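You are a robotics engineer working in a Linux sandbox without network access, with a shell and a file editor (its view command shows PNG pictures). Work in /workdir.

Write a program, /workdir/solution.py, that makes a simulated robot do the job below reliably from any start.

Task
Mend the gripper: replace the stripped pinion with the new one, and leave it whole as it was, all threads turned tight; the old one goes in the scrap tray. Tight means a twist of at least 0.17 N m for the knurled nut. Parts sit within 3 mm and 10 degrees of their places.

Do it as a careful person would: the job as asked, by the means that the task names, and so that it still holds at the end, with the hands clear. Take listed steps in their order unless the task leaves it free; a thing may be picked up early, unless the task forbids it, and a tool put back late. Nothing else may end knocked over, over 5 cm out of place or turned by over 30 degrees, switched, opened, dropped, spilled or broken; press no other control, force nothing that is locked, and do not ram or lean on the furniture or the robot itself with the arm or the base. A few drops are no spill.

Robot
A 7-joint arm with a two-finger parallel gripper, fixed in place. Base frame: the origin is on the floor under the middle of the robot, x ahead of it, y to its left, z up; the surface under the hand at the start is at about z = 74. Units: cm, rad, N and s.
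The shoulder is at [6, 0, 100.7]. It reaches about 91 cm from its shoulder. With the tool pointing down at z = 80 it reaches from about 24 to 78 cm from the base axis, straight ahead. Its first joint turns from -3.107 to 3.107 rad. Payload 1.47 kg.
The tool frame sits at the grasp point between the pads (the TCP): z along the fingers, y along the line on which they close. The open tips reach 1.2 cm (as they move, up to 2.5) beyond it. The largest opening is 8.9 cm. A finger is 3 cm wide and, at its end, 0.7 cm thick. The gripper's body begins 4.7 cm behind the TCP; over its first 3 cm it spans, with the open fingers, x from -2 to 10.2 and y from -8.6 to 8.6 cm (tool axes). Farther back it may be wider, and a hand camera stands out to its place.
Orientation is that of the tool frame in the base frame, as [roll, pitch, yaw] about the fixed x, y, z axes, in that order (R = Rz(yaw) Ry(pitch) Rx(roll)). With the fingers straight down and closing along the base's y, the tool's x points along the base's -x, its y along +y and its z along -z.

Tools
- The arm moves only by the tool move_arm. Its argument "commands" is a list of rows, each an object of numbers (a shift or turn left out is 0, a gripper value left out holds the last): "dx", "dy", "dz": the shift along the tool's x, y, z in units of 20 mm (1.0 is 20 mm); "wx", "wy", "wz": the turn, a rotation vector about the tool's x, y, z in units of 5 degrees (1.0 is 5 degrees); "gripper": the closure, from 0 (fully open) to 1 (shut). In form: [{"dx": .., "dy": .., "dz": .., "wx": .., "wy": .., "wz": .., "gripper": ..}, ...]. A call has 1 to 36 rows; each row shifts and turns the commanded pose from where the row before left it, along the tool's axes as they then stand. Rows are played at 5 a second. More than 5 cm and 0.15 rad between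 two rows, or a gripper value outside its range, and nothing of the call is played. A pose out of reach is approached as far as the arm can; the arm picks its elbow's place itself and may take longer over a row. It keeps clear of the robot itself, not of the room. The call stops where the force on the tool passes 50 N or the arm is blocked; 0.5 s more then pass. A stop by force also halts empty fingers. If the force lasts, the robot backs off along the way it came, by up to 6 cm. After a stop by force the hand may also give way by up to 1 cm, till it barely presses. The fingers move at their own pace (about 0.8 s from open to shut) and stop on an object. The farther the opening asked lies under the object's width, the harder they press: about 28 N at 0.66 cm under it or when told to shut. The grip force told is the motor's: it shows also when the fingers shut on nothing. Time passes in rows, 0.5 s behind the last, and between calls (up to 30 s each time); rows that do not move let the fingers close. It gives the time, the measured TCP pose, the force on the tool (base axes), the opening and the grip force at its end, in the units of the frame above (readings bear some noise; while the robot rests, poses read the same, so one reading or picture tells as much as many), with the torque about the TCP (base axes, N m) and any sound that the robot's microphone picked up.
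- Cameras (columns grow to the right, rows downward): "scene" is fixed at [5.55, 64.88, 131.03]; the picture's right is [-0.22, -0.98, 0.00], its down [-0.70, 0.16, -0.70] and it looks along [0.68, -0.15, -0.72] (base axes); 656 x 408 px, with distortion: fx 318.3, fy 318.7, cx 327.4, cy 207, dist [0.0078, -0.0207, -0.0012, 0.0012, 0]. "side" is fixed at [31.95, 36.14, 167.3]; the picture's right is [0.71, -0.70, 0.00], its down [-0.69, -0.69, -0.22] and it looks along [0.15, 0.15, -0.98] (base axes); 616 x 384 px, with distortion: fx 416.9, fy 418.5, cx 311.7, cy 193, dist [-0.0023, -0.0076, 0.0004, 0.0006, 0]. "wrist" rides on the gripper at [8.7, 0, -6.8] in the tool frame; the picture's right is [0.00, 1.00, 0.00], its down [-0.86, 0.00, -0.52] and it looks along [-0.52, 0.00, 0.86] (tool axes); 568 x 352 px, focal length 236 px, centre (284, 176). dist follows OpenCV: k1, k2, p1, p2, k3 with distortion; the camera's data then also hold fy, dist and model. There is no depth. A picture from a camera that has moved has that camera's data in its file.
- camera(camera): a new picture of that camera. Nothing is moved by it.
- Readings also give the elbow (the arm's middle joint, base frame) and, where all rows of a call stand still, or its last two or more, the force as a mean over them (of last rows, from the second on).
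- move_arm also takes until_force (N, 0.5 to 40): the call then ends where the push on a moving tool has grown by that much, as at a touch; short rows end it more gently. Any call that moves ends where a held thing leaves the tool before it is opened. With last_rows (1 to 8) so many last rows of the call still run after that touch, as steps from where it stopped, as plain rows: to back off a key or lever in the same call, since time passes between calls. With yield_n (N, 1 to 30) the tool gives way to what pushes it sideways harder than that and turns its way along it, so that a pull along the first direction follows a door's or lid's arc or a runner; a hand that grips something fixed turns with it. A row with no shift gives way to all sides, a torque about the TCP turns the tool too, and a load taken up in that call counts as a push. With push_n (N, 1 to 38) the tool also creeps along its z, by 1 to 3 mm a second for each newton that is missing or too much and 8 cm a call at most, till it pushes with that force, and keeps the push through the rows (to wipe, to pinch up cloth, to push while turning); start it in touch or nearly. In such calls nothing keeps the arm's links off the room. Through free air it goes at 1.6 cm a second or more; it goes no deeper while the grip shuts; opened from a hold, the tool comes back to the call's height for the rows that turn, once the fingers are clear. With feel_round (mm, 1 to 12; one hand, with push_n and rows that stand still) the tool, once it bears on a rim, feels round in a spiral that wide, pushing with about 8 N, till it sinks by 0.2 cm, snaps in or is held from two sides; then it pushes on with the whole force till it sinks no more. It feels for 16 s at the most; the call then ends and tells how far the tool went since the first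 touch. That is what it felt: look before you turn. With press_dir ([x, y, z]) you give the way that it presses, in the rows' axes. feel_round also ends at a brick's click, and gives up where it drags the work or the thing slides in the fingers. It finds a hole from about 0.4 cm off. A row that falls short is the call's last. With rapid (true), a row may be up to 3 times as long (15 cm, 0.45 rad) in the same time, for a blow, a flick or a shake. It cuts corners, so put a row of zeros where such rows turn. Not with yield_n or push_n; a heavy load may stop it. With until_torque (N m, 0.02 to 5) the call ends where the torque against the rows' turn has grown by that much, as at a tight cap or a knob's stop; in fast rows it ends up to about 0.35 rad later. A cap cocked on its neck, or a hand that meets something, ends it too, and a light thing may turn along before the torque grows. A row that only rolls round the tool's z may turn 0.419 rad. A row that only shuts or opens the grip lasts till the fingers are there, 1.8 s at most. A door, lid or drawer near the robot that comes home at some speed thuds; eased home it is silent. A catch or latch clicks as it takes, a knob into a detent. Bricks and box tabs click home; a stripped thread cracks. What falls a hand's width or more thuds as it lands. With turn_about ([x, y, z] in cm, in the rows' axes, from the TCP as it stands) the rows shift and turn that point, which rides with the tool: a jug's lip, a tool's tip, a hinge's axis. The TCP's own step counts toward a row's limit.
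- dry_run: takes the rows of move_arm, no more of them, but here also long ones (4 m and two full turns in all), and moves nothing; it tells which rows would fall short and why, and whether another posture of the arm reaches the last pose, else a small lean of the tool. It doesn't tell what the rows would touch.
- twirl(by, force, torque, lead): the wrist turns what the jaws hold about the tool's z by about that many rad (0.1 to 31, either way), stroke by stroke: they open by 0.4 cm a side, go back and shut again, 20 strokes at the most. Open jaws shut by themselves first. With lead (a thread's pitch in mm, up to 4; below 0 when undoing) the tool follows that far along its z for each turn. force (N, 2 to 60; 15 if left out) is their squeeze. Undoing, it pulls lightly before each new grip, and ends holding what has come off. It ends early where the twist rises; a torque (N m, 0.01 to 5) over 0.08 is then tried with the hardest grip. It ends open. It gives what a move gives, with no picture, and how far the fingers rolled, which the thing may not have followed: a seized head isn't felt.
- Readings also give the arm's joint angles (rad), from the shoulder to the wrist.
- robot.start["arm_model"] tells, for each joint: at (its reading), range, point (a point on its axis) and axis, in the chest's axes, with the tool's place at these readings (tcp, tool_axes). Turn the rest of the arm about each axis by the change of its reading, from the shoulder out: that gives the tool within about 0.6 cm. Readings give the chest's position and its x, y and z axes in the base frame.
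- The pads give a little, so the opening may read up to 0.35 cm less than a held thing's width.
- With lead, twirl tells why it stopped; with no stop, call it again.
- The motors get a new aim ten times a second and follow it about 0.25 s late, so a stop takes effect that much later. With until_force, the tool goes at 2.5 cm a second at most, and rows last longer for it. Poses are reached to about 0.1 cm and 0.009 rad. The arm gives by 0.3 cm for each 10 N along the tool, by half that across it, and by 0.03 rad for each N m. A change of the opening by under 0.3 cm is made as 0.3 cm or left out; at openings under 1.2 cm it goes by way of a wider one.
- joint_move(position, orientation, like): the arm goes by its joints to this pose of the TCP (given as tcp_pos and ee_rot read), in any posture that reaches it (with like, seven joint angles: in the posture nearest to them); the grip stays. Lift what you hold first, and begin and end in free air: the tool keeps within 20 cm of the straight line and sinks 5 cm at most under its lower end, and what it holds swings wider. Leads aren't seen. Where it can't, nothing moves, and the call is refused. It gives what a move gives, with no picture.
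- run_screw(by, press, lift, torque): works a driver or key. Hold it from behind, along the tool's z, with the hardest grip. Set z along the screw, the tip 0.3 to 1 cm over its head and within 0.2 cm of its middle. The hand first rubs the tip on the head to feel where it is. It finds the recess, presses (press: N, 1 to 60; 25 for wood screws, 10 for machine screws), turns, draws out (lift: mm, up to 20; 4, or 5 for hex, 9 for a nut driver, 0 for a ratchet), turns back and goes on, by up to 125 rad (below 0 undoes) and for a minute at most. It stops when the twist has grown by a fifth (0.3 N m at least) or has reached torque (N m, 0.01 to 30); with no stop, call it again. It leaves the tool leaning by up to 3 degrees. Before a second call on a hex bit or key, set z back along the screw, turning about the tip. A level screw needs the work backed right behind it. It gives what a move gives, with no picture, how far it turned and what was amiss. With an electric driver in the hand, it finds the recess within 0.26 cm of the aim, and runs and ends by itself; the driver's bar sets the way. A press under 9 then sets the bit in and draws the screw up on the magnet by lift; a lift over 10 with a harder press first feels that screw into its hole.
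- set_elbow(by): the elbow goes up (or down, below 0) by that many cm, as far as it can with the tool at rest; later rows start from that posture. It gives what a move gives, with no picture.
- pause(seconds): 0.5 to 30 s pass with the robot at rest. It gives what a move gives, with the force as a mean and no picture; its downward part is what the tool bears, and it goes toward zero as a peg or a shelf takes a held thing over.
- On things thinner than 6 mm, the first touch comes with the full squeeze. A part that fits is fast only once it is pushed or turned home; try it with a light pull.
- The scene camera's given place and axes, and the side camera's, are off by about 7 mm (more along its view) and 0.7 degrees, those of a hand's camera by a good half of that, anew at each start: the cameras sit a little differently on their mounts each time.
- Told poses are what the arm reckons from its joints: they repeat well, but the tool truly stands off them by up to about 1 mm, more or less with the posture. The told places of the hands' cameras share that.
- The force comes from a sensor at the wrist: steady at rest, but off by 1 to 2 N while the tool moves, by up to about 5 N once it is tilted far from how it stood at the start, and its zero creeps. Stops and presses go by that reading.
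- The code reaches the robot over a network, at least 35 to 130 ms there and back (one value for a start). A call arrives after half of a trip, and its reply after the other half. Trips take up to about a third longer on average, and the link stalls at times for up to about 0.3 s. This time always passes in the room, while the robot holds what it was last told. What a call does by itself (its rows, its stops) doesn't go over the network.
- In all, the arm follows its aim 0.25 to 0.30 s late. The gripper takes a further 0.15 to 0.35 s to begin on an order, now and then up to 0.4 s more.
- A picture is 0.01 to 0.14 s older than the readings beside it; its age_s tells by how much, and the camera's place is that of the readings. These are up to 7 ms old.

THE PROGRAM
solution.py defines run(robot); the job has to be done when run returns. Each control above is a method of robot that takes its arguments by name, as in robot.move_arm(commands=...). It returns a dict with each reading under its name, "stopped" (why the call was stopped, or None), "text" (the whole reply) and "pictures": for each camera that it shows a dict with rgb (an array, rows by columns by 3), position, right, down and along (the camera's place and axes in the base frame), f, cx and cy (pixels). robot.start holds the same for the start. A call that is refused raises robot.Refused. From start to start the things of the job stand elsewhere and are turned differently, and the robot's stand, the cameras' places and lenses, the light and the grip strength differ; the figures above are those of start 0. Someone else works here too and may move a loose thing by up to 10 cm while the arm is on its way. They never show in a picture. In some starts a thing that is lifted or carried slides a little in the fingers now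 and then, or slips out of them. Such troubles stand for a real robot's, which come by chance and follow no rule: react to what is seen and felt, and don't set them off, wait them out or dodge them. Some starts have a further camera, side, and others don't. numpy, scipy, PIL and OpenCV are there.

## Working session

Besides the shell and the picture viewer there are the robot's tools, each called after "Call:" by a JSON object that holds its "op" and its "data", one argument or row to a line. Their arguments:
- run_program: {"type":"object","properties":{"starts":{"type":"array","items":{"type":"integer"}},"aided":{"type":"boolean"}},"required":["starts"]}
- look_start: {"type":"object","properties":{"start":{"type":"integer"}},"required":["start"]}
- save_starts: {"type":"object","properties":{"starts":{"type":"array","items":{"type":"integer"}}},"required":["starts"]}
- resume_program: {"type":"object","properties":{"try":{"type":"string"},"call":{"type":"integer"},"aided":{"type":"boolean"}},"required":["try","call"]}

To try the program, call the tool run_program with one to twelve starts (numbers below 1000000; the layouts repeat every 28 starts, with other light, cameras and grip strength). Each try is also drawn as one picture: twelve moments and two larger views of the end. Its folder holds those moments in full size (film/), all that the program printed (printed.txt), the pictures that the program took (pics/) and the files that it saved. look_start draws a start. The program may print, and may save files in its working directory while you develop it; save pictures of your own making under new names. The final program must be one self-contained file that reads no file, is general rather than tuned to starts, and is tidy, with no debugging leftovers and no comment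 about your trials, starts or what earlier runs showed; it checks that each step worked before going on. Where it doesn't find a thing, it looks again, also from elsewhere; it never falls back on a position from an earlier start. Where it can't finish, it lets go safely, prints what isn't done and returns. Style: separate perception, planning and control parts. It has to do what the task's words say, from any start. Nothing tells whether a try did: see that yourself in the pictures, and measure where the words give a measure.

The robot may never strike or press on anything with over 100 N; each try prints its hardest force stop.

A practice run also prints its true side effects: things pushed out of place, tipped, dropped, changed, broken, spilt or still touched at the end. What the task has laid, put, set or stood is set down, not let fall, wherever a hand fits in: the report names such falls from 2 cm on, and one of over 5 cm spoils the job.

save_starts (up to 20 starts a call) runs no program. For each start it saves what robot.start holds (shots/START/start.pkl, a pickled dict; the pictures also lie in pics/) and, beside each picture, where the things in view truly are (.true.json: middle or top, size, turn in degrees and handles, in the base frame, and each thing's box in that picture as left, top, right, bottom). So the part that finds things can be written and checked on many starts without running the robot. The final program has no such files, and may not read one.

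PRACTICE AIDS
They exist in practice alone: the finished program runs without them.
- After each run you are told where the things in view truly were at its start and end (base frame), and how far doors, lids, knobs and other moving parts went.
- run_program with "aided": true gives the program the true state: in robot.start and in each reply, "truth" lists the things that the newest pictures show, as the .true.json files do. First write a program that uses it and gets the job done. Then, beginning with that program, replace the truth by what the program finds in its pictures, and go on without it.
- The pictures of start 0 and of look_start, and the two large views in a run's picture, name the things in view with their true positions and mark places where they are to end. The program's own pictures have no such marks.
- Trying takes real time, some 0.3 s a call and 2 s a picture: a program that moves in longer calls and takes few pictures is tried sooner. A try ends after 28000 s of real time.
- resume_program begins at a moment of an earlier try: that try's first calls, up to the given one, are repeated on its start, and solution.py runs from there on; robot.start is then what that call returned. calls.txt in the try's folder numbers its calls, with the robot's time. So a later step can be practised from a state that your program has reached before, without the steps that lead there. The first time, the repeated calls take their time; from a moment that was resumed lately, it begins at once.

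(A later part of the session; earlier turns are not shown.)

```bash
cd /workdir; sed -n 1,520p solution.py
```

```text
"""Replace the stripped pinion of a rack-and-pinion gripper.

Sections: geometry, perception, planning, control, and the job itself.
Lengths are in cm, angles in rad, forces in N; places are in the base frame.
"""
from copy import copy
from dataclasses import dataclass
from functools import partial

import cv2
import numpy as np
from scipy.optimize import least_squares
from scipy.spatial.transform import Rotation

# ============================================================== geometry

UP = np.array([0.0, 0.0, 1.0])
FLAT = np.array([1.0, 1.0, 0.0])
ZERO = np.zeros(3)


def wrap(angle, period=2 * np.pi):
    return (angle + period / 2) % period - period / 2


def along(angle):
    return np.array([np.cos(angle), np.sin(angle), 0.0])


def at(point, z):
    return np.array([point[0], point[1], z], float)


def apart(a, b):
    """Horizontal distance."""
    return np.linalg.norm((np.asarray(a) - b)[..., :2], axis=-1)


def spin(vector):
    return Rotation.from_rotvec(vector).as_matrix()


def turn_of(axes):
    return Rotation.from_matrix(axes).as_rotvec()


def tilt_to(direction):
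    """The shortest turn that takes the vertical to a direction."""
    axis = np.cross(UP, direction)
    size = np.linalg.norm(axis)
    return axis / size * np.arctan2(size, direction[2]) if size > 1e-9 else ZERO


@dataclass
class Pose:
    p: np.ndarray
    axes: np.ndarray

    @staticmethod
    def level(p, yaw=0.0):
        return Pose(np.array(p, float), spin(yaw * UP))

    def __call__(self, points):
        return np.asarray(points, float) @ self.axes.T + self.p

    def __matmul__(self, other):
        return Pose(self(other.p), self.axes @ other.axes)

    def inverse(self):
        return Pose(-self.axes.T @ self.p, self.axes.T)

    def nudged(self, change):
        """Shifted by change[:3] and turned about its own origin by change[3:]."""
        return Pose(self.p + change[:3], spin(change[3:]) @ self.axes)

    def shifted(self, shift):
        return Pose(self.p + shift, self.axes)

    def turned(self, angle):
        """Turned about its own z."""
        return Pose(self.p, self.axes @ spin(angle * UP))

    @property
    def tilt(self):
        return tilt_to(self.axes[:, 2])

    @property
    def yaw(self):
        x = spin(-self.tilt) @ self.axes[:, 0]
        return np.arctan2(x[1], x[0])

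    @property
    def lean(self):
        return np.arccos(np.clip(self.axes[2, 2], -1, 1))


def circle(radius, z, count=32):
    return np.array([radius * along(a) + z * UP for a in np.arange(count) * 2 * np.pi / count])


def rectangle(length, width, z):
    return np.array([[x * length / 2, y * width / 2, z] for x, y in ((1, -1), (1, 1), (-1, 1), (-1, -1))])


def prism(outline, height):
    return np.vstack([outline, outline + height * UP])


def block(xs, ys, zs):
    return np.array([[x, y, z] for x in xs for y in ys for z in zs], float)


def rim(outline, spacing, corner=0.0):
    """Short segments along a closed, anticlockwise outline, leaving out its corners."""
    segments = []
    for a, b in zip(outline, np.roll(outline, -1, 0)):
        length = np.linalg.norm(b - a)
        way = (b - a) / length
        count = max(1, round((length - 2 * corner) / spacing))
        for s in corner + (np.arange(count) + 0.5) * (length - 2 * corner) / count:
            segments.append([a + way * s, a + way * (s + 0.01)])
    return np.array(segments)


def disc(radius):
    """A round kernel; the radius is in cells."""
    return cv2.getStructuringElement(cv2.MORPH_ELLIPSE, (2 * round(radius) + 1,) * 2)


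class Grid:
    """Square cells on the level plane through a place."""

    CELL = 0.4

    def __init__(self, centre, half_width):
        count = round(half_width / self.CELL)
        x, y = np.meshgrid(*[np.arange(-count, count + 1) * self.CELL] * 2)
        self.places = centre + np.dstack([x, y, 0 * x])
        self.shape = x.shape

    def cells(self, points):
        """Columns and rows."""
        return np.rint((points - self.places[0, 0])[..., :2] / self.CELL).astype(np.int32)

    def footprint(self, points):
        return cv2.fillConvexPoly(np.zeros(self.shape, np.uint8), cv2.convexHull(self.cells(points)), 1)


# ------------------------------------------------------------- the parts
# A part's own frame has its origin in the middle of its foot and z along its axis.
# The body's frame is that of the cover when it lies in place.

TABLE_Z = 74.0      # roughly; a touch measures it
BODY_TOP = 4.3      # over the table
PINION_SEAT = np.array([0.0, 0.0, -1.1])
NUT_SEATS = [np.array([5.6, 0.0, 0.4]), np.array([-5.6, 0.0, 0.4])]
STUD_LENGTH = 1.4   # over a nut's seat
THREAD_LENGTH = 0.6  # from a tight nut to a loose one
THREAD_PITCH = 0.1
TRAY_FLOOR = 0.4
TEETH = 12


@dataclass
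class Edge:
    """An outline, as anticlockwise segments, across which a channel of a picture steps."""
    segments: np.ndarray
    channel: str
    step: float             # least step from outside to inside, with its sign
    wall: float = 0.0       # depth of the wall that hangs from it, if that counts as inside


@dataclass
class Part:
    name: str
    colour: str
    solids: list            # convex point sets that make up its shape
    edges: list
    radius: float
    height: float
    period: float = 0.0     # turn after which it looks the same; 0 if round
    grip_width: float = 0.0
    grip_height: float = 0.0  # of the TCP over its foot
    stances: tuple = ()     # how far its axis leans in the ways that it may come to rest
    likeness: float = 0.68  # least overlap of its silhouette with its colour in close views

    @property
    def points(self):
        return np.vstack(self.solids)

    @property
    def middle(self):
        return min(0.9, self.height) * UP

    @property
    def oblong(self):
        return self.period == np.pi


def pinion(name, colour, likeness):
    tooth = np.array([[1.1, -0.17, 0], [1.4, -0.12, 0], [1.67, -0.06, 0],
                      [1.67, 0.06, 0], [1.4, 0.12, 0], [1.1, 0.17, 0]])
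    teeth = [prism(Pose.level(ZERO, k * 2 * np.pi / TEETH)(tooth), 1.05) for k in range(TEETH)]
    return Part(name, colour, teeth + [prism(circle(1.18, 0), 1.05), prism(circle(0.77, 0), 3.0)],
                [Edge(rim(circle(0.75, 3.0, 12), 1), 'lightness', 0.08),
                 Edge(rim(circle(0.33, 3.0, 20), 1), 'lightness', -0.08)],
                radius=1.7, height=3.0, period=2 * np.pi / TEETH, grip_width=1.6, grip_height=3.8,
                stances=(0.0, 0.4, 0.8, np.pi / 2, 2.0, np.pi), likeness=likeness)


NEW_PINION = pinion('new pinion', 'brass', 0.68)
OLD_PINION = pinion('stripped pinion', 'cream', 0.57)
NUT = Part('knurled nut', 'black', [prism(circle(1.2, 0.5), 1.0), prism(circle(0.65, 0), 0.5)],
           [Edge(rim(circle(1.17, 1.5), 1), 'brightness', -0.1, wall=1.0),
            Edge(rim(circle(0.36, 1.5, 8), 1), 'brightness', -0.03)],
           radius=1.2, height=1.5, grip_width=2.4, grip_height=2.75,
           stances=(0.0, 0.75, np.pi / 2, 2.4, np.pi), likeness=0.71)
COVER = Part('cover', 'blue', [prism(rectangle(13.2, 6.8, 0), 0.4), prism(circle(1.4, 0), 1.8)],
             [Edge(rim(rectangle(13.2, 6.8, 0.4), 0.3, 0.5), 'blueness', 0.12),
              Edge(rim(circle(0.85, 1.83, 24), 1), 'blueness', -0.08)],
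             radius=7.4, height=1.8, period=np.pi, grip_width=2.8, grip_height=3.1, stances=(0.0,))
TRAY = Part('scrap tray', 'red', [prism(rectangle(12, 10, 0), 2.8)], [], radius=7.8, height=2.8, period=np.pi)
TRAY_WALLS = [block(xs, ys, (0, TRAY.height)) for side in (1, -1)
              for xs, ys in (((-6, 6), (side * 4.4, side * 5)), ((side * 5.4, side * 6), (-5, 5)))]
BODY = Part('gripper body', 'metal', [prism(rectangle(13.2, 6.8, -0.4), 0.4)],
            [Edge(rim(rectangle(13.2, 6.8, 0), 0.25, 0.2), 'lightness', 0.1)], radius=10, height=0.0, period=np.pi)
HOUSING = block((-6.6, 6.6), (-3.4, 3.4), (-3.7, 0))
BASE_PLATE = block((-8, 8), (-5, 5), (-BODY_TOP, -3.7))
JAWS = [block((side * 2.6, side * 4.4), (-9.2, -3.4), (-3.5, -0.1)) for side in (1, -1)]
FITTINGS = [block((-2, 2), (3.4, 4.8), (-3.7, 0)), block((-7.9, 7.9), (1.2, 2.2), (-2.6, -1.6)),
            *(prism(circle(0.3, 0, 8) + seat, STUD_LENGTH) for seat in NUT_SEATS)]
STUD_TIP = Edge(rim(circle(0.3, STUD_LENGTH - THREAD_LENGTH - 0.2, 24), 1), 'blueness', -0.12)  # over a loose nut


# -------------------------------------------------------------- the hand
# The hand's frame is the tool's turned over, so that z is up when the fingers point down.

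TURNED_OVER = np.diag([1.0, -1.0, -1.0])
WIDEST = 8.9


def finger_reach(opening):
    """How far the finger tips stand beyond the TCP."""
    return np.sqrt(5.5 ** 2 - (opening / 2 - 0.9) ** 2) - 3.01


def finger_solids(opening):
    """The fingers and their links."""
    inner, tip = opening / 2, -finger_reach(opening)
    sections = [[(inner, tip), (inner + 0.7, tip), (inner + 0.7, tip + 5.5), (inner, tip + 5.5)],
                [(inner + 0.4, tip + 2.0), (inner + 1.1, tip + 2.0), (inner + 1.1, tip + 6), (inner + 0.4, tip + 6)],
                [(inner + 0.6, tip + 4.2), (inner + 1.8, tip + 4.2), (6.5, 7.0), (0.6, 7.0)]]
    return [np.array([[x, side * y, z] for x in (-1.5, 1.5) for y, z in section])
            for section in sections for side in (-1, 1)]


def hand_points(opening):
    """Points on the outside of the fingers, the palm, the camera and the wrist."""
    inner, tip = opening / 2, -finger_reach(opening)
    fingers = [[x, side * (inner + y), tip + z] for x in (-1.5, 0, 1.5) for side in (-1, 1)
               for y, z in ((0, 0), (0.7, 0), (1.1, 2.0), (1.8, 4.2))]
    palm = [[x, y, 4.7] for x in (-2, 0, 2, 4) for y in np.linspace(-inner - 4.2, inner + 4.2, 7)]
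    camera = [[x, y, z] for x, z in ((6, 4.7), (8, 4.7), (10.2, 4.7), (12, 6.8), (12, 10)) for y in (-3, -1, 1, 3)]
    return np.vstack([fingers, palm, camera] + [circle(4.5, z, 12) for z in range(9, 28, 3)])


# ============================================================ perception

def ramp(value, low, high):
    return np.clip((value - low) / (high - low), 0, 1)


def told_camera(picture):
    axes = np.column_stack([picture['right'], picture['down'], picture['along']])
    return Pose(np.array(picture['position'], float), Rotation.from_matrix(axes).as_matrix())


class View:
    """A picture with the pose of its camera; for the wrist camera also that of the hand."""

    def __init__(self, picture, hand=None, mount=None, opening=None):
        self.focal = np.array([picture['f'], picture.get('fy', picture['f'])])
        self.centre = np.array([picture['cx'], picture['cy']])
        rgb = np.asarray(picture['rgb'], np.float32)
        if picture.get('dist') is not None:
            lens = np.array([[self.focal[0], 0, self.centre[0]], [0, self.focal[1], self.centre[1]], [0, 0, 1]])
            rgb = cv2.undistort(rgb, lens, np.array(picture['dist'], float))
        self.rgb = cv2.GaussianBlur(rgb, (0, 0), 0.7)
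        self.shape = self.rgb.shape[:2]
        self.hand = hand
        self.camera = told_camera(picture) if hand is None else hand @ mount
        self.hidden = np.zeros(self.shape, bool) if hand is None else self.covered(finger_solids(opening), hand)
        self.maps = self._colour_maps()

    def _colour_maps(self):
        """How much each pixel looks like each material, and channels for finding edges."""
        red, green, blue = np.moveaxis(self.rgb + 6, 2, 0)
        warm, cool = np.log(red / green), np.log(blue / green)
        greenish = (warm < -0.1) & (warm > -0.4) & (cool < -0.02) & (cool > -0.35) & (green > 50)
        mat_warm, mat_cool, level = -0.21, -0.13, 135.0
        if greenish.mean() > 0.02:
            mat_warm, mat_cool, level = (np.median(c[greenish]) for c in (warm, cool, green))
        warm, cool = warm - mat_warm, cool - mat_cool
        off_mat = np.hypot(warm, cool)
        shade, blueness = green / level, (blue - red) / level
        greenness = shade * (1 - 2.6 * (warm + cool))
        bright = np.maximum(np.maximum(red, green), blue) / level
        return {
            'mat': ((off_mat < 0.1) & (green > 0.4 * level)).astype(np.float32),
            'blue': ramp(cool - warm, 0.4, 0.9),
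            'brass': ramp(warm - cool, 0.2, 0.75) * ramp(warm, 0.9, 0.7),
            'red': ramp(warm + 0.8 * cool, 0.45, 0.85) * ramp(warm, 0.4, 0.7),
            'black': ramp(greenness, 0.38, 0.26) * ramp(blueness, 0.36, 0.22) * ramp(shade, 0.7, 0.55)
            * ramp(warm - cool, 0.6, 0.4),
            'cream': ramp(warm - cool, 0.11, 0.19) * ramp(warm, 0.08, 0.18) * ramp(warm, 0.7, 0.55)
            * ramp(cool, -0.45, -0.3) * ramp(bright, 0.25, 0.4),
            'metal': ramp(warm, 0.06, 0.14) * ramp(warm, 0.45, 0.35) * ramp(cool, 0, 0.08) * ramp(bright, 0.7, 0.9),
            'blueness': blueness,
            'lightness': red / level,
            'brightness': bright,
        }

    def project(self, points, camera=None):
        local = (camera or self.camera).inverse()(points)
        return self.centre + self.focal * local[..., :2] / np.maximum(local[..., 2:], 0.5)

    def sees(self, pixels):
        u, v = np.moveaxis(np.rint(pixels).astype(int), -1, 0)
        inside = (u > 2) & (v > 2) & (u < self.shape[1] - 3) & (v < self.shape[0] - 3)
        return inside & ~self.hidden[np.where(inside, v, 0), np.where(inside, u, 0)]

    def sample(self, name, pixels):
        grid = np.asarray(pixels, np.float32).reshape(-1, pixels.shape[-2], 2)
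        values = cv2.remap(self.maps[name], grid, None, cv2.INTER_LINEAR, borderMode=cv2.BORDER_REPLICATE)
        return values.reshape(pixels.shape[:-1])

    def colour_at(self, name, places):
        """A colour map at some places, and whether each of them is in sight."""
        pixels = self.project(places)
        return self.sample(name, pixels), self.sees(pixels)

    def silhouette(self, solids, pose, box, fine=4):
        """How much of each pixel of a box (left, top, right, bottom) some solids cover."""
        size = (box[2] - box[0], box[3] - box[1])
        canvas = np.zeros((size[1] * fine, size[0] * fine), np.uint8)
        corners = (self.project(pose(np.vstack(solids))) - box[:2] + 0.5) * fine - 0.5
        corners = np.rint(np.clip(corners, -8000, 8000) * 16).astype(np.int32)
        for points in np.split(corners, np.cumsum([len(s) for s in solids])[:-1]):
            cv2.fillConvexPoly(canvas, cv2.convexHull(points), 255, shift=4)
        return cv2.resize(canvas, size, interpolation=cv2.INTER_AREA) / np.float32(255)

    def covered(self, solids, pose, margin=2):
        """The pixels of some solids, and those within a margin of them."""
        inside = self.silhouette(solids, pose, np.array([0, 0, *self.shape[::-1]]), fine=1)
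        return cv2.dilate(inside, disc(margin)) > 0

    def backdrop(self, name):
        """The patches of a colour that run out of the picture."""
        patches = cv2.morphologyEx(np.uint8((self.maps[name] > 0.5) & ~self.hidden), cv2.MORPH_OPEN, disc(2))
        labels = cv2.connectedComponents(patches)[1]
        border = np.concatenate([labels[0], labels[-1], labels[:, 0], labels[:, -1]])
        return cv2.dilate(np.uint8(np.isin(labels, border[border > 0])), disc(2)) > 0

    def without(self, pixels):
        view = copy(self)
        view.hidden = self.hidden | pixels
        return view

    def box_round(self, solids, pose, margin):
        pixels = self.project(pose(np.vstack(solids)))
        limit = np.array(self.shape[::-1])
        low = np.clip(pixels.min(0) - margin, 0, limit - 2)
        return np.concatenate([low, np.clip(pixels.max(0) + margin, low + 2, limit)]).astype(int)


# ------------------------------------------------- fitting models to views

def freedoms(shifts=(), turns=()):
    """The ways in which a fit may move a pose; a vector's length is how far that is likely."""
    return np.array([[*s, 0, 0, 0] for s in shifts] + [[0, 0, 0, *t] for t in turns], float).T


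SLIDE = freedoms([(3, 0, 0), (0, 3, 0)])
SLIDE_AND_TURN = freedoms([(3, 0, 0), (0, 3, 0)], [(0, 0, 1)])
SHIFT = freedoms(2 * np.eye(3))
SHIFT_AND_TURN = freedoms(2 * np.eye(3), [(0, 0, 1)])
ANY_WAY = freedoms(2 * np.eye(3), 0.5 * np.eye(3))


class EdgeMatch:
    """Where a view shows the points of an edge, looked for near where a pose puts them."""

    def __init__(self, view, edge, pose, reach):
        segments = edge.segments.copy()
        outward = np.cross(segments[:, 1] - segments[:, 0], UP)
        facing = np.sum((pose.inverse()(view.camera.p) - segments[:, 0]) * outward, 1) > 0
        segments[facing, :, 2] -= edge.wall
        pixels = view.project(pose(segments))
        way = pixels[:, 1] - pixels[:, 0]
        normals = way[:, ::-1] * [-1, 1] / np.maximum(np.linalg.norm(way, axis=1, keepdims=True), 1e-9)
        offsets = np.arange(-reach - 1.5, reach + 1.6, 0.5)
        profiles = view.sample(edge.channel, pixels[:, :1] + offsets[:, None] * normals[:, None])
        steps = (profiles[:, :-4] - profiles[:, 4:]) / edge.step
        peak = steps[:, 1:-1].argmax(1) + 1
        before, top, after = (steps[np.arange(len(peak)), peak + k] for k in (-1, 0, 1))
        offset = offsets[2:-2][peak] + 0.25 * (before - after) / np.minimum(before - 2 * top + after, -1e-6)
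        found = pixels[:, 0] + offset[:, None] * normals
        visible = view.sees(pixels[:, 0])
        good = visible & (top > 1) & (top >= before) & (top >= after)
        good[good] = view.sees(found[good])
        self.view, self.visible = view, visible.sum()
        self.points, self.found, self.normals = segments[good, 0], found[good], normals[good]

    def errors(self, pose, camera=None):
        return np.sum((self.view.project(pose(self.points), camera) - self.found) * self.normals, 1)


def agreement(matches, pose):
    """The share of the visible edge points that lie where the pose puts them."""
    close = sum(np.sum(np.abs(m.errors(pose)) < 1.0) for m in matches)
    return close / max(sum(m.visible for m in matches), 12)


def fit_edges(views, edges, pose, ways, reaches=(6, 3, 1.5)):
    """The pose at which some edges fall on those in the views, and how well they do."""
    x = np.zeros(ways.shape[1])
    for reach in reaches:
        matches = [EdgeMatch(v, e, pose.nudged(ways @ x), reach) for v in views for e in edges]

        def residuals(x):
            moved = pose.nudged(ways @ x)
            return np.concatenate([m.errors(moved) for m in matches] + [0.5 * x])

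        x = least_squares(residuals, x, loss='cauchy', f_scale=0.25 * reach).x
    pose = pose.nudged(ways @ x)
    return pose, agreement(matches, pose)


class ShapeMatch:
    """A part's silhouette against the patch of its colour in a view."""

    def __init__(self, view, part, pose):
        self.view, self.part = view, part
        self.box = box = view.box_round(part.solids, pose, 9)
        window = np.s_[box[1]:box[3], box[0]:box[2]]
        self.visible = (~view.hidden[window]).astype(np.float32)
        self.seen = view.maps[part.colour][window] * self.visible
        self.fine = 4 if self.seen.size < 20000 else 2

    def drawn(self, pose):
        covered = self.view.silhouette(self.part.solids, pose, self.box, self.fine)
        return cv2.GaussianBlur(covered, (0, 0), 0.7) * self.visible

    def errors(self, pose, blur):
        return cv2.GaussianBlur(self.drawn(pose) - self.seen, (0, 0), blur).ravel()

    def lacking(self, pose):
        """The share of the silhouette that is in sight but has another colour."""
        whole = self.view.silhouette(self.part.solids, pose, self.box, self.fine).sum()
        return np.maximum(self.drawn(pose) - self.seen, 0).sum() / max(whole, 10)

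    def overlap(self, pose):
        drawn = self.drawn(pose)
        return np.minimum(drawn, self.seen).sum() / max(np.maximum(drawn, self.seen).sum(), 10)


def fit_shape(views, part, pose, ways, blurs=(2.5, 1.0)):
    """The pose at which a part's silhouette covers its colour in the views, and how well it does."""
    x = np.zeros(ways.shape[1])
    probes = np.diag(0.03 / np.linalg.norm(ways, axis=0))
    for blur in blurs:
        matches = [ShapeMatch(v, part, pose.nudged(ways @ x)) for v in views]

        def residuals(x):
            moved = pose.nudged(ways @ x)
            return np.concatenate([m.errors(moved, blur) for m in matches] + [0.7 * x])

        def slopes(x):
            return np.column_stack([(residuals(x + d) - residuals(x - d)) / (2 * d.sum()) for d in probes])

        x = least_squares(residuals, x, slopes, max_nfev=8, xtol=1e-3, ftol=1e-3).x
    pose = pose.nudged(ways @ x)
    return pose, float(np.mean([m.overlap(pose) for m in matches]))


def best_phase(view, part, pose):
    """The turn about its own axis at which a part's silhouette fits best."""
    match = ShapeMatch(view, part, pose)
    return max((pose.turned(a) for a in np.arange(-4, 4) * part.period / 8), key=match.overlap)


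def calibrate(views, mount, cover):
    """The wrist camera's true mount and the cover's pose, from views of the cover in many poses of the hand."""
    ways = freedoms([(0.5, 0, 0), (0, 0.5, 0), (0, 0, 0.5)], 0.01 * np.eye(3))
    x = np.zeros(9)

    def unpack(x):
        return mount.nudged(ways @ x[:6]), cover.nudged(SLIDE_AND_TURN @ x[6:])

    def residuals(x):
        mounted, pose = unpack(x)
        return np.concatenate([m.errors(pose, m.view.hand @ mounted) for m in matches] + [x])

    for reach in (14, 8, 4, 2, 1.5):
        matches = [EdgeMatch(v, e, unpack(x)[1], reach) for v in views for e in COVER.edges]
        x = least_squares(residuals, x, loss='cauchy', f_scale=0.25 * reach).x
        for view in views:
            view.camera = view.hand @ unpack(x)[0]
    return *unpack(x), agreement(matches, unpack(x)[1])


# --------------------------------------------------------- finding things

def on_mat(views, place, radius, table):
    """The share of mat on a ring round a place."""
    mat, seen = np.array([view.colour_at('mat', circle(radius, table) + place * FLAT) for view in views]).swapaxes(0, 1)
    return (mat * seen).sum() / max(seen.sum(), 8)


def blobs(views, part, foot, half_width, plausible, count):
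```

Call:
{"op": "run_program", "data": {
  "starts": [1132,1133,1134,1135,1136,1137,1138,1139,1140,1141,1142,1143]
}}

```text
start 1132: the program ran to its end; ended at 750 s after 322 calls; force stops 0; side effects: none; picture: runs/029_start1132/film.png
truly, at the start (base frame, cm): gripper body middle [52.0, 39.8, 77.0], turned -86.0 degrees; pinion middle [61.3, 23.1, 75.5], turned -6.0 degrees; gripper cover middle [54.1, 39.9, 79.2], turned -86.0 degrees; knurled nut middle [53.7, 45.5, 79.4], turned -86.0 degrees; knurled nut middle [54.4, 34.3, 79.4], turned -86.0 degrees; stripped pinion middle [54.1, 39.9, 78.7], turned -86.0 degrees; scrap tray top [72.0, 29.6, 74.4], turned -45.0 degrees
truly, at the end (base frame, cm): gripper body middle [51.9, 39.7, 77.0], turned -86.0 degrees; pinion middle [54.0, 39.9, 78.7], turned -116.0 degrees; gripper cover middle [54.0, 39.9, 79.2], turned -86.0 degrees; knurled nut middle [53.6, 45.4, 79.4], turned -137.0 degrees; knurled nut middle [54.4, 34.3, 79.4], turned -133.0 degrees; stripped pinion middle [71.3, 30.3, 75.9], turned -63.0 degrees; scrap tray top [72.0, 29.6, 74.4], turned -45.0 degrees; scrap tray middle [72.0, 29.6, 75.4], turned -45.0 degrees; gripper leaflet middle [79.6, 58.4, 87.3], turned -40.0 degrees; yellow plug middle [28.7, 68.0, 74.6], turned -45.0 degrees; coil spring middle [86.3, 15.3, 76.7], turned -45.0 degrees
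Done: take off the first nut.
Done: take off the second nut.
Done: take off the cover.
Done: put the stripped pinion in the scrap tray.
Done: fit the new pinion.
Done: put the cover back.
Done: screw the first nut tight.
Done: screw the second nut tight.

start 1133: the program ran to its end; ended at 768 s after 343 calls; force stops 0; side effects: none; picture: runs/029_start1133/film.png
truly, at the start (base frame, cm): gripper body middle [37.1, 49.0, 77.0], turned -22.0 degrees; pinion middle [58.2, 50.1, 75.5], turned 23.0 degrees; gripper cover middle [37.9, 50.9, 79.2], turned -22.0 degrees; knurled nut middle [32.7, 53.0, 79.4], turned -22.0 degrees; knurled nut middle [43.1, 48.8, 79.4], turned -22.0 degrees; stripped pinion middle [37.9, 50.9, 78.7], turned -22.0 degrees; scrap tray top [57.2, 34.2, 74.4], turned -134.0 degrees; yellow air line middle [12.2, 62.4, 74.3]; blue air line middle [4.1, 69.8, 74.3]; yellow plug middle [17.8, 71.8, 74.6], turned -45.0 degrees; blue plug middle [13.4, 75.4, 74.6], turned -45.0 degrees; yellow plug middle [21.6, 68.0, 74.6], turned -45.0 degrees
truly, at the end (base frame, cm): gripper body middle [37.1, 48.9, 77.0], turned -22.0 degrees; pinion middle [37.8, 50.8, 78.7], turned -51.0 degrees; gripper cover middle [37.8, 50.8, 79.2], turned -22.0 degrees; knurled nut middle [32.6, 52.9, 79.4], turned -31.0 degrees; knurled nut middle [43.0, 48.8, 79.4], turned -22.0 degrees; stripped pinion middle [57.6, 33.8, 75.9], turned -46.0 degrees; scrap tray top [57.2, 34.2, 74.4], turned -134.0 degrees; yellow plug middle [21.6, 68.0, 74.6], turned -45.0 degrees; scrap tray middle [57.2, 34.2, 75.4], turned -134.0 degrees; yellow air line middle [12.2, 62.4, 74.3]; yellow plug middle [17.8, 71.8, 74.6], turned -45.0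 degrees; gripper leaflet middle [75.2, 58.0, 87.3], turned -52.0 degrees; blue plug middle [13.4, 75.4, 74.6], turned -45.0 degrees; blue air line middle [4.1, 69.8, 74.3]
Done: take off the first nut.
Done: take off the second nut.
Done: take off the cover.
Done: put the stripped pinion in the scrap tray.
Done: fit the new pinion.
Done: put the cover back.
Done: screw the first nut tight.
Done: screw the second nut tight.

start 1134: the program ran to its end; ended at 821 s after 393 calls; force stops 0; side effects: none; picture: runs/029_start1134/film.png
truly, at the start (base frame, cm): gripper body middle [45.1, 46.4, 77.0], turned 21.0 degrees; pinion middle [60.3, 40.2, 75.5], turned 155.0 degrees; gripper cover middle [44.4, 48.3, 79.2], turned 21.0 degrees; knurled nut middle [39.1, 46.3, 79.4], turned 21.0 degrees; knurled nut middle [49.6, 50.4, 79.4], turned 21.0 degrees; stripped pinion middle [44.4, 48.3, 78.7], turned 21.0 degrees; scrap tray top [71.3, 24.4, 74.4], turned -126.0 degrees; yellow air line middle [22.8, 65.9, 74.3]; blue air line middle [14.7, 73.3, 74.3]; yellow plug middle [32.2, 71.5, 74.6], turned -45.0 degrees; yellow plug middle [28.4, 75.3, 74.6], turned -45.0 degrees
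truly, at the end (base frame, cm): gripper body middle [45.1, 46.4, 77.0], turned 21.0 degrees; pinion middle [44.4, 48.3, 78.7], turned 140.0 degrees; gripper cover middle [44.3, 48.3, 79.2], turned 22.0 degrees; knurled nut middle [39.1, 46.3, 79.4], turned 96.0 degrees; knurled nut middle [49.6, 50.4, 79.4], turned 162.0 degrees; stripped pinion middle [71.8, 24.1, 75.9], turned 29.0 degrees; scrap tray top [71.3, 24.4, 74.4], turned -126.0 degrees; yellow plug middle [32.2, 71.5, 74.6], turned -45.0 degrees; yellow air line middle [22.8, 65.9, 74.3]; yellow plug middle [28.4, 75.3, 74.6], turned -45.0 degrees; gripper leaflet middle [81.3, 58.7, 87.3], turned -41.0 degrees; scrap tray middle [71.3, 24.4, 75.4], turned -126.0 degrees; blue plug middle [24.1, 78.9, 74.6], turned -45.0 degrees; blue air line middle [14.7, 73.3, 74.3]
Done: take off the first nut.
Done: take off the second nut.
Done: take off the cover.
Done: put the stripped pinion in the scrap tray.
Done: fit the new pinion.
Done: put the cover back.
Trying again: stopped in row 3: the held thing left the tool; the commanded pose is now the measured one.
Also, the knurled nut slipped out of the fingers.
Looking for the knurled nut.
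Looking for the knurled nut.
Done: screw the first nut tight.
Done: screw the second nut tight.

start 1135: the program ran to its end; ended at 713 s after 304 calls; force stops 0; side effects: none; picture: runs/029_start1135/film.png
truly, at the start (base frame, cm): gripper body middle [50.0, 43.8, 77.0], turned -40.0 degrees; pinion middle [62.4, 31.8, 75.5], turned 179.0 degrees; gripper cover middle [51.3, 45.4, 79.2], turned -40.0 degrees; knurled nut middle [47.0, 49.0, 79.4], turned -40.0 degrees; knurled nut middle [55.6, 41.8, 79.4], turned -40.0 degrees; stripped pinion middle [51.3, 45.4, 78.7], turned -40.0 degrees; scrap tray top [75.5, 33.1, 74.4], turned -45.0 degrees
truly, at the end (base frame, cm): gripper body middle [50.0, 43.8, 77.0], turned -40.0 degrees; pinion middle [51.3, 45.4, 78.7], turned 111.0 degrees; gripper cover middle [51.3, 45.4, 79.2], turned -40.0 degrees; knurled nut middle [47.0, 49.0, 79.4], turned -54.0 degrees; knurled nut middle [55.6, 41.8, 79.4], turned -43.0 degrees; stripped pinion middle [74.8, 33.9, 75.9], turned -7.0 degrees; scrap tray top [75.5, 33.1, 74.4], turned -45.0 degrees; gripper leaflet middle [74.6, 64.4, 87.3], turned -57.0 degrees; scrap tray middle [75.5, 33.1, 75.4], turned -45.0 degrees; yellow plug middle [32.2, 71.5, 74.6], turned -45.0 degrees; yellow air line middle [22.8, 65.9, 74.3]; yellow plug middle [28.4, 75.3, 74.6], turned -45.0 degrees
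Done: take off the first nut.
Done: take off the second nut.
Done: take off the cover.
Looking for the stripped pinion.
Done: put the stripped pinion in the scrap tray.
Done: fit the new pinion.
Done: put the cover back.
Done: screw the first nut tight.
Done: screw the second nut tight.

start 1136: the program ran to its end; ended at 746 s after 348 calls; force stops 0; side effects: none; picture: runs/029_start1136/film.png
truly, at the start (base frame, cm): gripper body middle [48.9, 49.8, 77.0], turned -7.0 degrees; pinion middle [58.8, 36.8, 75.5], turned 118.0 degrees; gripper cover middle [49.1, 51.9, 79.2], turned -7.0 degrees; knurled nut middle [43.6, 52.6, 79.4], turned -7.0 degrees; knurled nut middle [54.7, 51.3, 79.4], turned -7.0 degrees; stripped pinion middle [49.1, 51.9, 78.7], turned -7.0 degrees; scrap tray top [72.0, 43.7, 74.4], turned -45.0 degrees
truly, at the end (base frame, cm): gripper body middle [48.9, 49.8, 77.0], turned -7.0 degrees; pinion middle [49.1, 51.9, 78.7], turned 84.0 degrees; gripper cover middle [49.1, 51.8, 79.2], turned -7.0 degrees; knurled nut middle [43.6, 52.5, 79.4], turned 6.0 degrees; knurled nut middle [54.7, 51.2, 79.4], turned 15.0 degrees; stripped pinion middle [71.5, 44.3, 75.9], turned -24.0 degrees; scrap tray top [72.0, 43.7, 74.4], turned -45.0 degrees; scrap tray middle [72.0, 43.7, 75.4], turned -45.0 degrees; gripper leaflet middle [75.6, 72.5, 87.3], turned -45.0 degrees; yellow plug middle [28.7, 82.1, 74.6], turned -45.0 degrees; yellow air line middle [19.3, 76.5, 74.3]
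Done: take off the first nut.
Done: take off the second nut.
Done: take off the cover.
Looking for the stripped pinion.
Done: put the stripped pinion in the scrap tray.
Done: fit the new pinion.
Done: put the cover back.
Done: screw the first nut tight.
Done: screw the second nut tight.

start 1137: the program ran to its end; ended at 670 s after 297 calls; force stops 0; side effects: none; picture: runs/029_start1137/film.png
truly, at the start (base frame, cm): gripper body middle [37.5, 57.0, 77.0], turned -51.0 degrees; pinion middle [49.8, 45.8, 75.5], turned -158.0 degrees; gripper cover middle [39.2, 58.3, 79.2], turned -51.0 degrees; knurled nut middle [35.7, 62.7, 79.4], turned -51.0 degrees; knurled nut middle [42.7, 54.0, 79.4], turned -51.0 degrees; stripped pinion middle [39.2, 58.3, 78.7], turned -51.0 degrees; scrap tray top [38.7, 34.5, 74.4], turned -43.0 degrees; scrap tray middle [38.7, 34.5, 75.4], turned -43.0 degrees; coil spring middle [75.7, 25.9, 76.7], turned -45.0 degrees; blue carriage middle [73.4, 14.0, 75.2], turned -57.0 degrees; coil spring middle [79.1, 22.5, 76.7], turned -45.0 degrees; pink marker middle [82.7, 18.8, 80.8], turned -45.0 degrees
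truly, at the end (base frame, cm): gripper body middle [37.5, 57.0, 77.0], turned -51.0 degrees; pinion middle [39.2, 58.3, 78.7], turned 100.0 degrees; gripper cover middle [39.2, 58.3, 79.2], turned -51.0 degrees; knurled nut middle [35.6, 62.7, 79.4], turned 124.0 degrees; knurled nut middle [42.7, 54.0, 79.4], turned -80.0 degrees; stripped pinion middle [38.6, 34.3, 75.9], turned -155.0 degrees; scrap tray top [38.8, 34.5, 74.4], turned -43.0 degrees; gripper leaflet middle [62.9, 72.1, 87.3], turned -54.0 degrees; scrap tray middle [38.8, 34.5, 75.4], turned -43.0 degrees; yellow plug middle [18.0, 78.6, 74.6], turned -45.0 degrees; yellow air line middle [8.7, 73.0, 74.3]; yellow plug middle [14.2, 82.4, 74.6], turned -45.0 degrees
Done: take off the first nut.
Done: take off the second nut.
Done: take off the cover.
Done: put the stripped pinion in the scrap tray.
Done: fit the new pinion.
Done: put the cover back.
Done: screw the first nut tight.
Done: screw the second nut tight.

start 1138: the program ran to its end; ended at 699 s after 304 calls; force stops 0; side effects: none; picture: runs/029_start1138/film.png
truly, at the start (base frame, cm): gripper body middle [49.7, 45.2, 77.0], turned -8.0 degrees; pinion middle [40.9, 28.5, 75.5], turned -56.0 degrees; gripper cover middle [50.0, 47.3, 79.2], turned -8.0 degrees; knurled nut middle [44.5, 48.1, 79.4], turned -8.0 degrees; knurled nut middle [55.5, 46.5, 79.4], turned -8.0 degrees; stripped pinion middle [50.0, 47.3, 78.7], turned -8.0 degrees; scrap tray top [68.4, 26.0, 74.4], turned -45.0 degrees
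truly, at the end (base frame, cm): gripper body middle [49.7, 45.2, 77.0], turned -8.0 degrees; pinion middle [50.0, 47.2, 78.7], turned -97.0 degrees; gripper cover middle [50.0, 47.2, 79.2], turned -8.0 degrees; knurled nut middle [44.4, 48.0, 79.4], turned 7.0 degrees; knurled nut middle [55.5, 46.4, 79.4], turned 13.0 degrees; stripped pinion middle [68.2, 25.9, 75.9], turned -112.0 degrees; scrap tray top [68.4, 26.0, 74.4], turned -45.0 degrees; gripper leaflet middle [73.1, 59.5, 87.3], turned -49.0 degrees; scrap tray middle [68.4, 26.0, 75.4], turned -45.0 degrees; yellow plug middle [25.1, 64.4, 74.6], turned -45.0 degrees; yellow plug middle [21.3, 68.3, 74.6], turned -45.0 degrees; yellow air line middle [15.7, 58.9, 74.3]
Done: take off the first nut.
Done: take off the second nut.
Done: take off the cover.
Done: put the stripped pinion in the scrap tray.
Done: fit the new pinion.
Done: put the cover back.
Done: screw the first nut tight.
Done: screw the second nut tight.

start 1139: the program ran to its end; ended at 76 s after 43 calls; force stops 0; side effects: none; picture: runs/029_start1139/film.png
truly, at the start (base frame, cm): gripper body middle [45.6, 41.3, 77.0], turned 3.0 degrees; pinion middle [58.5, 30.7, 75.5], turned -72.0 degrees; gripper cover middle [45.5, 43.4, 79.2], turned 3.0 degrees; knurled nut middle [39.9, 43.2, 79.4], turned 3.0 degrees; knurled nut middle [51.1, 43.7, 79.4], turned 3.0 degrees; stripped pinion middle [45.5, 43.4, 78.7], turned 3.0 degrees; scrap tray top [68.4, 26.0, 74.4], turned -45.0 degrees; scrap tray middle [68.4, 26.0, 75.4], turned -45.0 degrees; blue carriage middle [80.5, -0.1, 75.2], turned -57.0 degrees; coil spring middle [82.7, 11.7, 76.7], turned -45.0 degrees
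truly, at the end (base frame, cm): gripper body middle [45.6, 41.3, 77.0], turned 3.0 degrees; pinion middle [58.5, 30.7, 75.5], turned -72.0 degrees; gripper cover middle [45.5, 43.4, 79.2], turned 3.0 degrees; knurled nut middle [39.9, 43.2, 79.4], turned 3.0 degrees; knurled nut middle [51.1, 43.7, 79.4], turned 3.0 degrees; stripped pinion middle [45.5, 43.5, 78.7], turned 3.0 degrees; scrap tray top [68.4, 26.0, 74.4], turned -45.0 degrees; gripper leaflet middle [68.4, 61.2, 87.3], turned -44.0 degrees; scrap tray middle [68.4, 26.0, 75.4], turned -45.0 degrees; yellow plug middle [25.1, 64.4, 74.6], turned -45.0 degrees; yellow air line middle [15.7, 58.9, 74.3]; yellow plug middle [21.3, 68.3, 74.6], turned -45.0 degrees
Trying again: the arm fell short.
Trying again: the arm fell short.
Trying again: the arm fell short.
Trying again: the arm fell short.
Trying again: the arm fell short.
Giving up: too many setbacks with the knurled nut. Not done: take off the first nut; take off the second nut; take off the cover; put the stripped pinion in the scrap tray; fit the new pinion; put the cover back; screw the first nut tight; screw the second nut tight.

start 1140: the program ran to its end; ended at 704 s after 309 calls; force stops 0; side effects: none; picture: runs/029_start1140/film.png
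truly, at the start (base frame, cm): gripper body middle [38.7, 44.9, 77.0], turned -88.0 degrees; pinion middle [61.1, 39.4, 75.5], turned 104.0 degrees; gripper cover middle [40.8, 45.0, 79.2], turned -88.0 degrees; knurled nut middle [40.7, 50.6, 79.4], turned -88.0 degrees; knurled nut middle [41.0, 39.4, 79.4], turned -88.0 degrees; stripped pinion middle [40.8, 45.0, 78.7], turned -88.0 degrees; scrap tray top [56.8, 20.7, 74.4], turned 26.0 degrees; yellow air line middle [12.2, 62.4, 74.3]; yellow plug middle [21.6, 68.0, 74.6], turned -45.0 degrees; yellow plug middle [17.8, 71.8, 74.6], turned -45.0 degrees; blue air line middle [4.1, 69.8, 74.3]; blue plug middle [13.4, 75.4, 74.6], turned -45.0 degrees
truly, at the end (base frame, cm): gripper body middle [38.7, 44.9, 77.0], turned -89.0 degrees; pinion middle [40.8, 45.0, 78.7], turned -28.0 degrees; gripper cover middle [40.8, 45.0, 79.2], turned -88.0 degrees; knurled nut middle [40.7, 50.5, 79.4], turned -156.0 degrees; knurled nut middle [41.0, 39.3, 79.4], turned -147.0 degrees; stripped pinion middle [57.5, 20.5, 75.9], turned 150.0 degrees; scrap tray top [56.8, 20.7, 74.4], turned 26.0 degrees; gripper leaflet middle [66.6, 61.8, 87.3], turned -52.0 degrees; scrap tray middle [56.8, 20.7, 75.4], turned 26.0 degrees; yellow plug middle [21.6, 68.0, 74.6], turned -45.0 degrees; yellow air line middle [12.2, 62.4, 74.3]; yellow plug middle [17.8, 71.8, 74.6], turned -45.0 degrees
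Done: take off the first nut.
Done: take off the second nut.
Done: take off the cover.
Done: put the stripped pinion in the scrap tray.
Done: fit the new pinion.
Done: put the cover back.
Done: screw the first nut tight.
Done: screw the second nut tight.

start 1141: the program ran to its end; ended at 701 s after 304 calls; force stops 0; side effects: none; picture: runs/029_start1141/film.png
truly, at the start (base frame, cm): gripper body middle [45.7, 41.3, 77.0], turned -48.0 degrees; pinion middle [46.5, 17.1, 75.5], turned 142.0 degrees; gripper cover middle [47.3, 42.7, 79.2], turned -48.0 degrees; knurled nut middle [43.5, 46.8, 79.4], turned -48.0 degrees; knurled nut middle [51.0, 38.6, 79.4], turned -48.0 degrees; stripped pinion middle [47.3, 42.7, 78.7], turned -48.0 degrees; scrap tray top [57.6, 25.7, 74.4], turned 44.0 degrees; yellow air line middle [12.2, 55.3, 74.3]; blue air line middle [4.1, 62.7, 74.3]; yellow plug middle [21.6, 60.9, 74.6], turned -45.0 degrees; yellow plug middle [17.8, 64.7, 74.6], turned -45.0 degrees; blue plug middle [13.4, 68.3, 74.6], turned -45.0 degrees; blue plug middle [9.6, 72.1, 74.6], turned -45.0 degrees; black plug middle [6.6, 76.9, 74.6], turned -45.0 degrees
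truly, at the end (base frame, cm): gripper body middle [45.7, 41.2, 77.0], turned -47.0 degrees; pinion middle [47.2, 42.7, 78.7], turned 73.0 degrees; gripper cover middle [47.2, 42.7, 79.2], turned -47.0 degrees; knurled nut middle [43.4, 46.8, 79.4], turned -70.0 degrees; knurled nut middle [51.0, 38.6, 79.4], turned -51.0 degrees; stripped pinion middle [57.8, 25.5, 75.9], turned -69.0 degrees; scrap tray top [57.6, 25.7, 74.4], turned 44.0 degrees; gripper leaflet middle [70.0, 54.5, 87.3], turned -35.0 degrees; scrap tray middle [57.6, 25.7, 75.4], turned 44.0 degrees; yellow plug middle [21.6, 60.9, 74.6], turned -45.0 degrees; yellow plug middle [17.8, 64.7, 74.6], turned -45.0 degrees; yellow air line middle [12.2, 55.3, 74.3]
Done: take off the first nut.
Done: take off the second nut.
Done: take off the cover.
Done: put the stripped pinion in the scrap tray.
Done: fit the new pinion.
Done: put the cover back.
Done: screw the first nut tight.
Done: screw the second nut tight.

start 1142: the program ran to its end; ended at 716 s after 309 calls; force stops 0; side effects: none; picture: runs/029_start1142/film.png
truly, at the start (base frame, cm): gripper body middle [23.2, 54.6, 77.0], turned -46.0 degrees; pinion middle [38.5, 51.1, 75.5], turned -156.0 degrees; gripper cover middle [24.7, 56.1, 79.2], turned -46.0 degrees; knurled nut middle [20.8, 60.1, 79.4], turned -46.0 degrees; knurled nut middle [28.6, 52.1, 79.4], turned -46.0 degrees; stripped pinion middle [24.7, 56.1, 78.7], turned -46.0 degrees; scrap tray top [42.6, 40.7, 74.4], turned -48.0 degrees; yellow air line middle [-1.9, 69.5, 74.3]; blue air line middle [-10.1, 76.9, 74.3]
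truly, at the end (base frame, cm): gripper body middle [23.0, 54.1, 77.0], turned -48.0 degrees; pinion middle [24.6, 55.6, 78.7], turned 101.0 degrees; gripper cover middle [24.6, 55.6, 79.2], turned -48.0 degrees; knurled nut middle [20.9, 59.7, 79.4], turned -94.0 degrees; knurled nut middle [28.3, 51.4, 79.4], turned -88.0 degrees; stripped pinion middle [42.3, 40.4, 75.9], turned -164.0 degrees; scrap tray top [42.6, 40.7, 74.4], turned -48.0 degrees; scrap tray middle [42.6, 40.7, 75.4], turned -48.0 degrees; yellow plug middle [7.4, 75.0, 74.6], turned -45.0 degrees; gripper leaflet middle [54.8, 66.2, 87.3], turned -35.0 degrees; yellow air line middle [-1.9, 69.5, 74.3]; yellow plug middle [3.6, 78.9, 74.6], turned -45.0 degrees; blue plug middle [-0.7, 82.5, 74.6], turned -45.0 degrees
Done: take off the first nut.
Done: take off the second nut.
Done: take off the cover.
Done: put the stripped pinion in the scrap tray.
Done: fit the new pinion.
Done: put the cover back.
Done: screw the first nut tight.
Done: screw the second nut tight.

start 1143: the program ran to its end; ended at 703 s after 303 calls; force stops 0; side effects: none; picture: runs/029_start1143/film.png
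truly, at the start (base frame, cm): gripper body middle [39.5, 39.6, 77.0], turned -68.0 degrees; pinion middle [41.7, 20.6, 75.5], turned -180.0 degrees; gripper cover middle [41.5, 40.4, 79.2], turned -68.0 degrees; knurled nut middle [39.4, 45.6, 79.4], turned -68.0 degrees; knurled nut middle [43.5, 35.1, 79.4], turned -68.0 degrees; stripped pinion middle [41.5, 40.4, 78.7], turned -68.0 degrees; scrap tray top [57.8, 29.6, 74.4], turned -45.0 degrees; yellow air line middle [5.1, 62.4, 74.3]; yellow plug middle [14.5, 68.0, 74.6], turned -45.0 degrees
truly, at the end (base frame, cm): gripper body middle [39.5, 39.5, 77.0], turned -68.0 degrees; pinion middle [41.4, 40.3, 78.7], turned 82.0 degrees; gripper cover middle [41.4, 40.3, 79.2], turned -68.0 degrees; knurled nut middle [39.4, 45.5, 79.4], turned -116.0 degrees; knurled nut middle [43.5, 35.1, 79.4], turned -111.0 degrees; stripped pinion middle [57.6, 29.3, 75.9], turned -166.0 degrees; scrap tray top [57.8, 29.6, 74.4], turned -45.0 degrees; scrap tray middle [57.8, 29.6, 75.4], turned -45.0 degrees; gripper leaflet middle [65.4, 57.9, 87.3], turned -40.0 degrees; coil spring middle [72.1, 15.3, 76.7], turned -45.0 degrees; yellow plug middle [14.5, 68.0, 74.6], turned -45.0 degrees
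Done: take off the first nut.
Done: take off the second nut.
Done: take off the cover.
Done: put the stripped pinion in the scrap tray.
Done: fit the new pinion.
Done: put the cover back.
Done: screw the first nut tight.
Done: screw the second nut tight.
```

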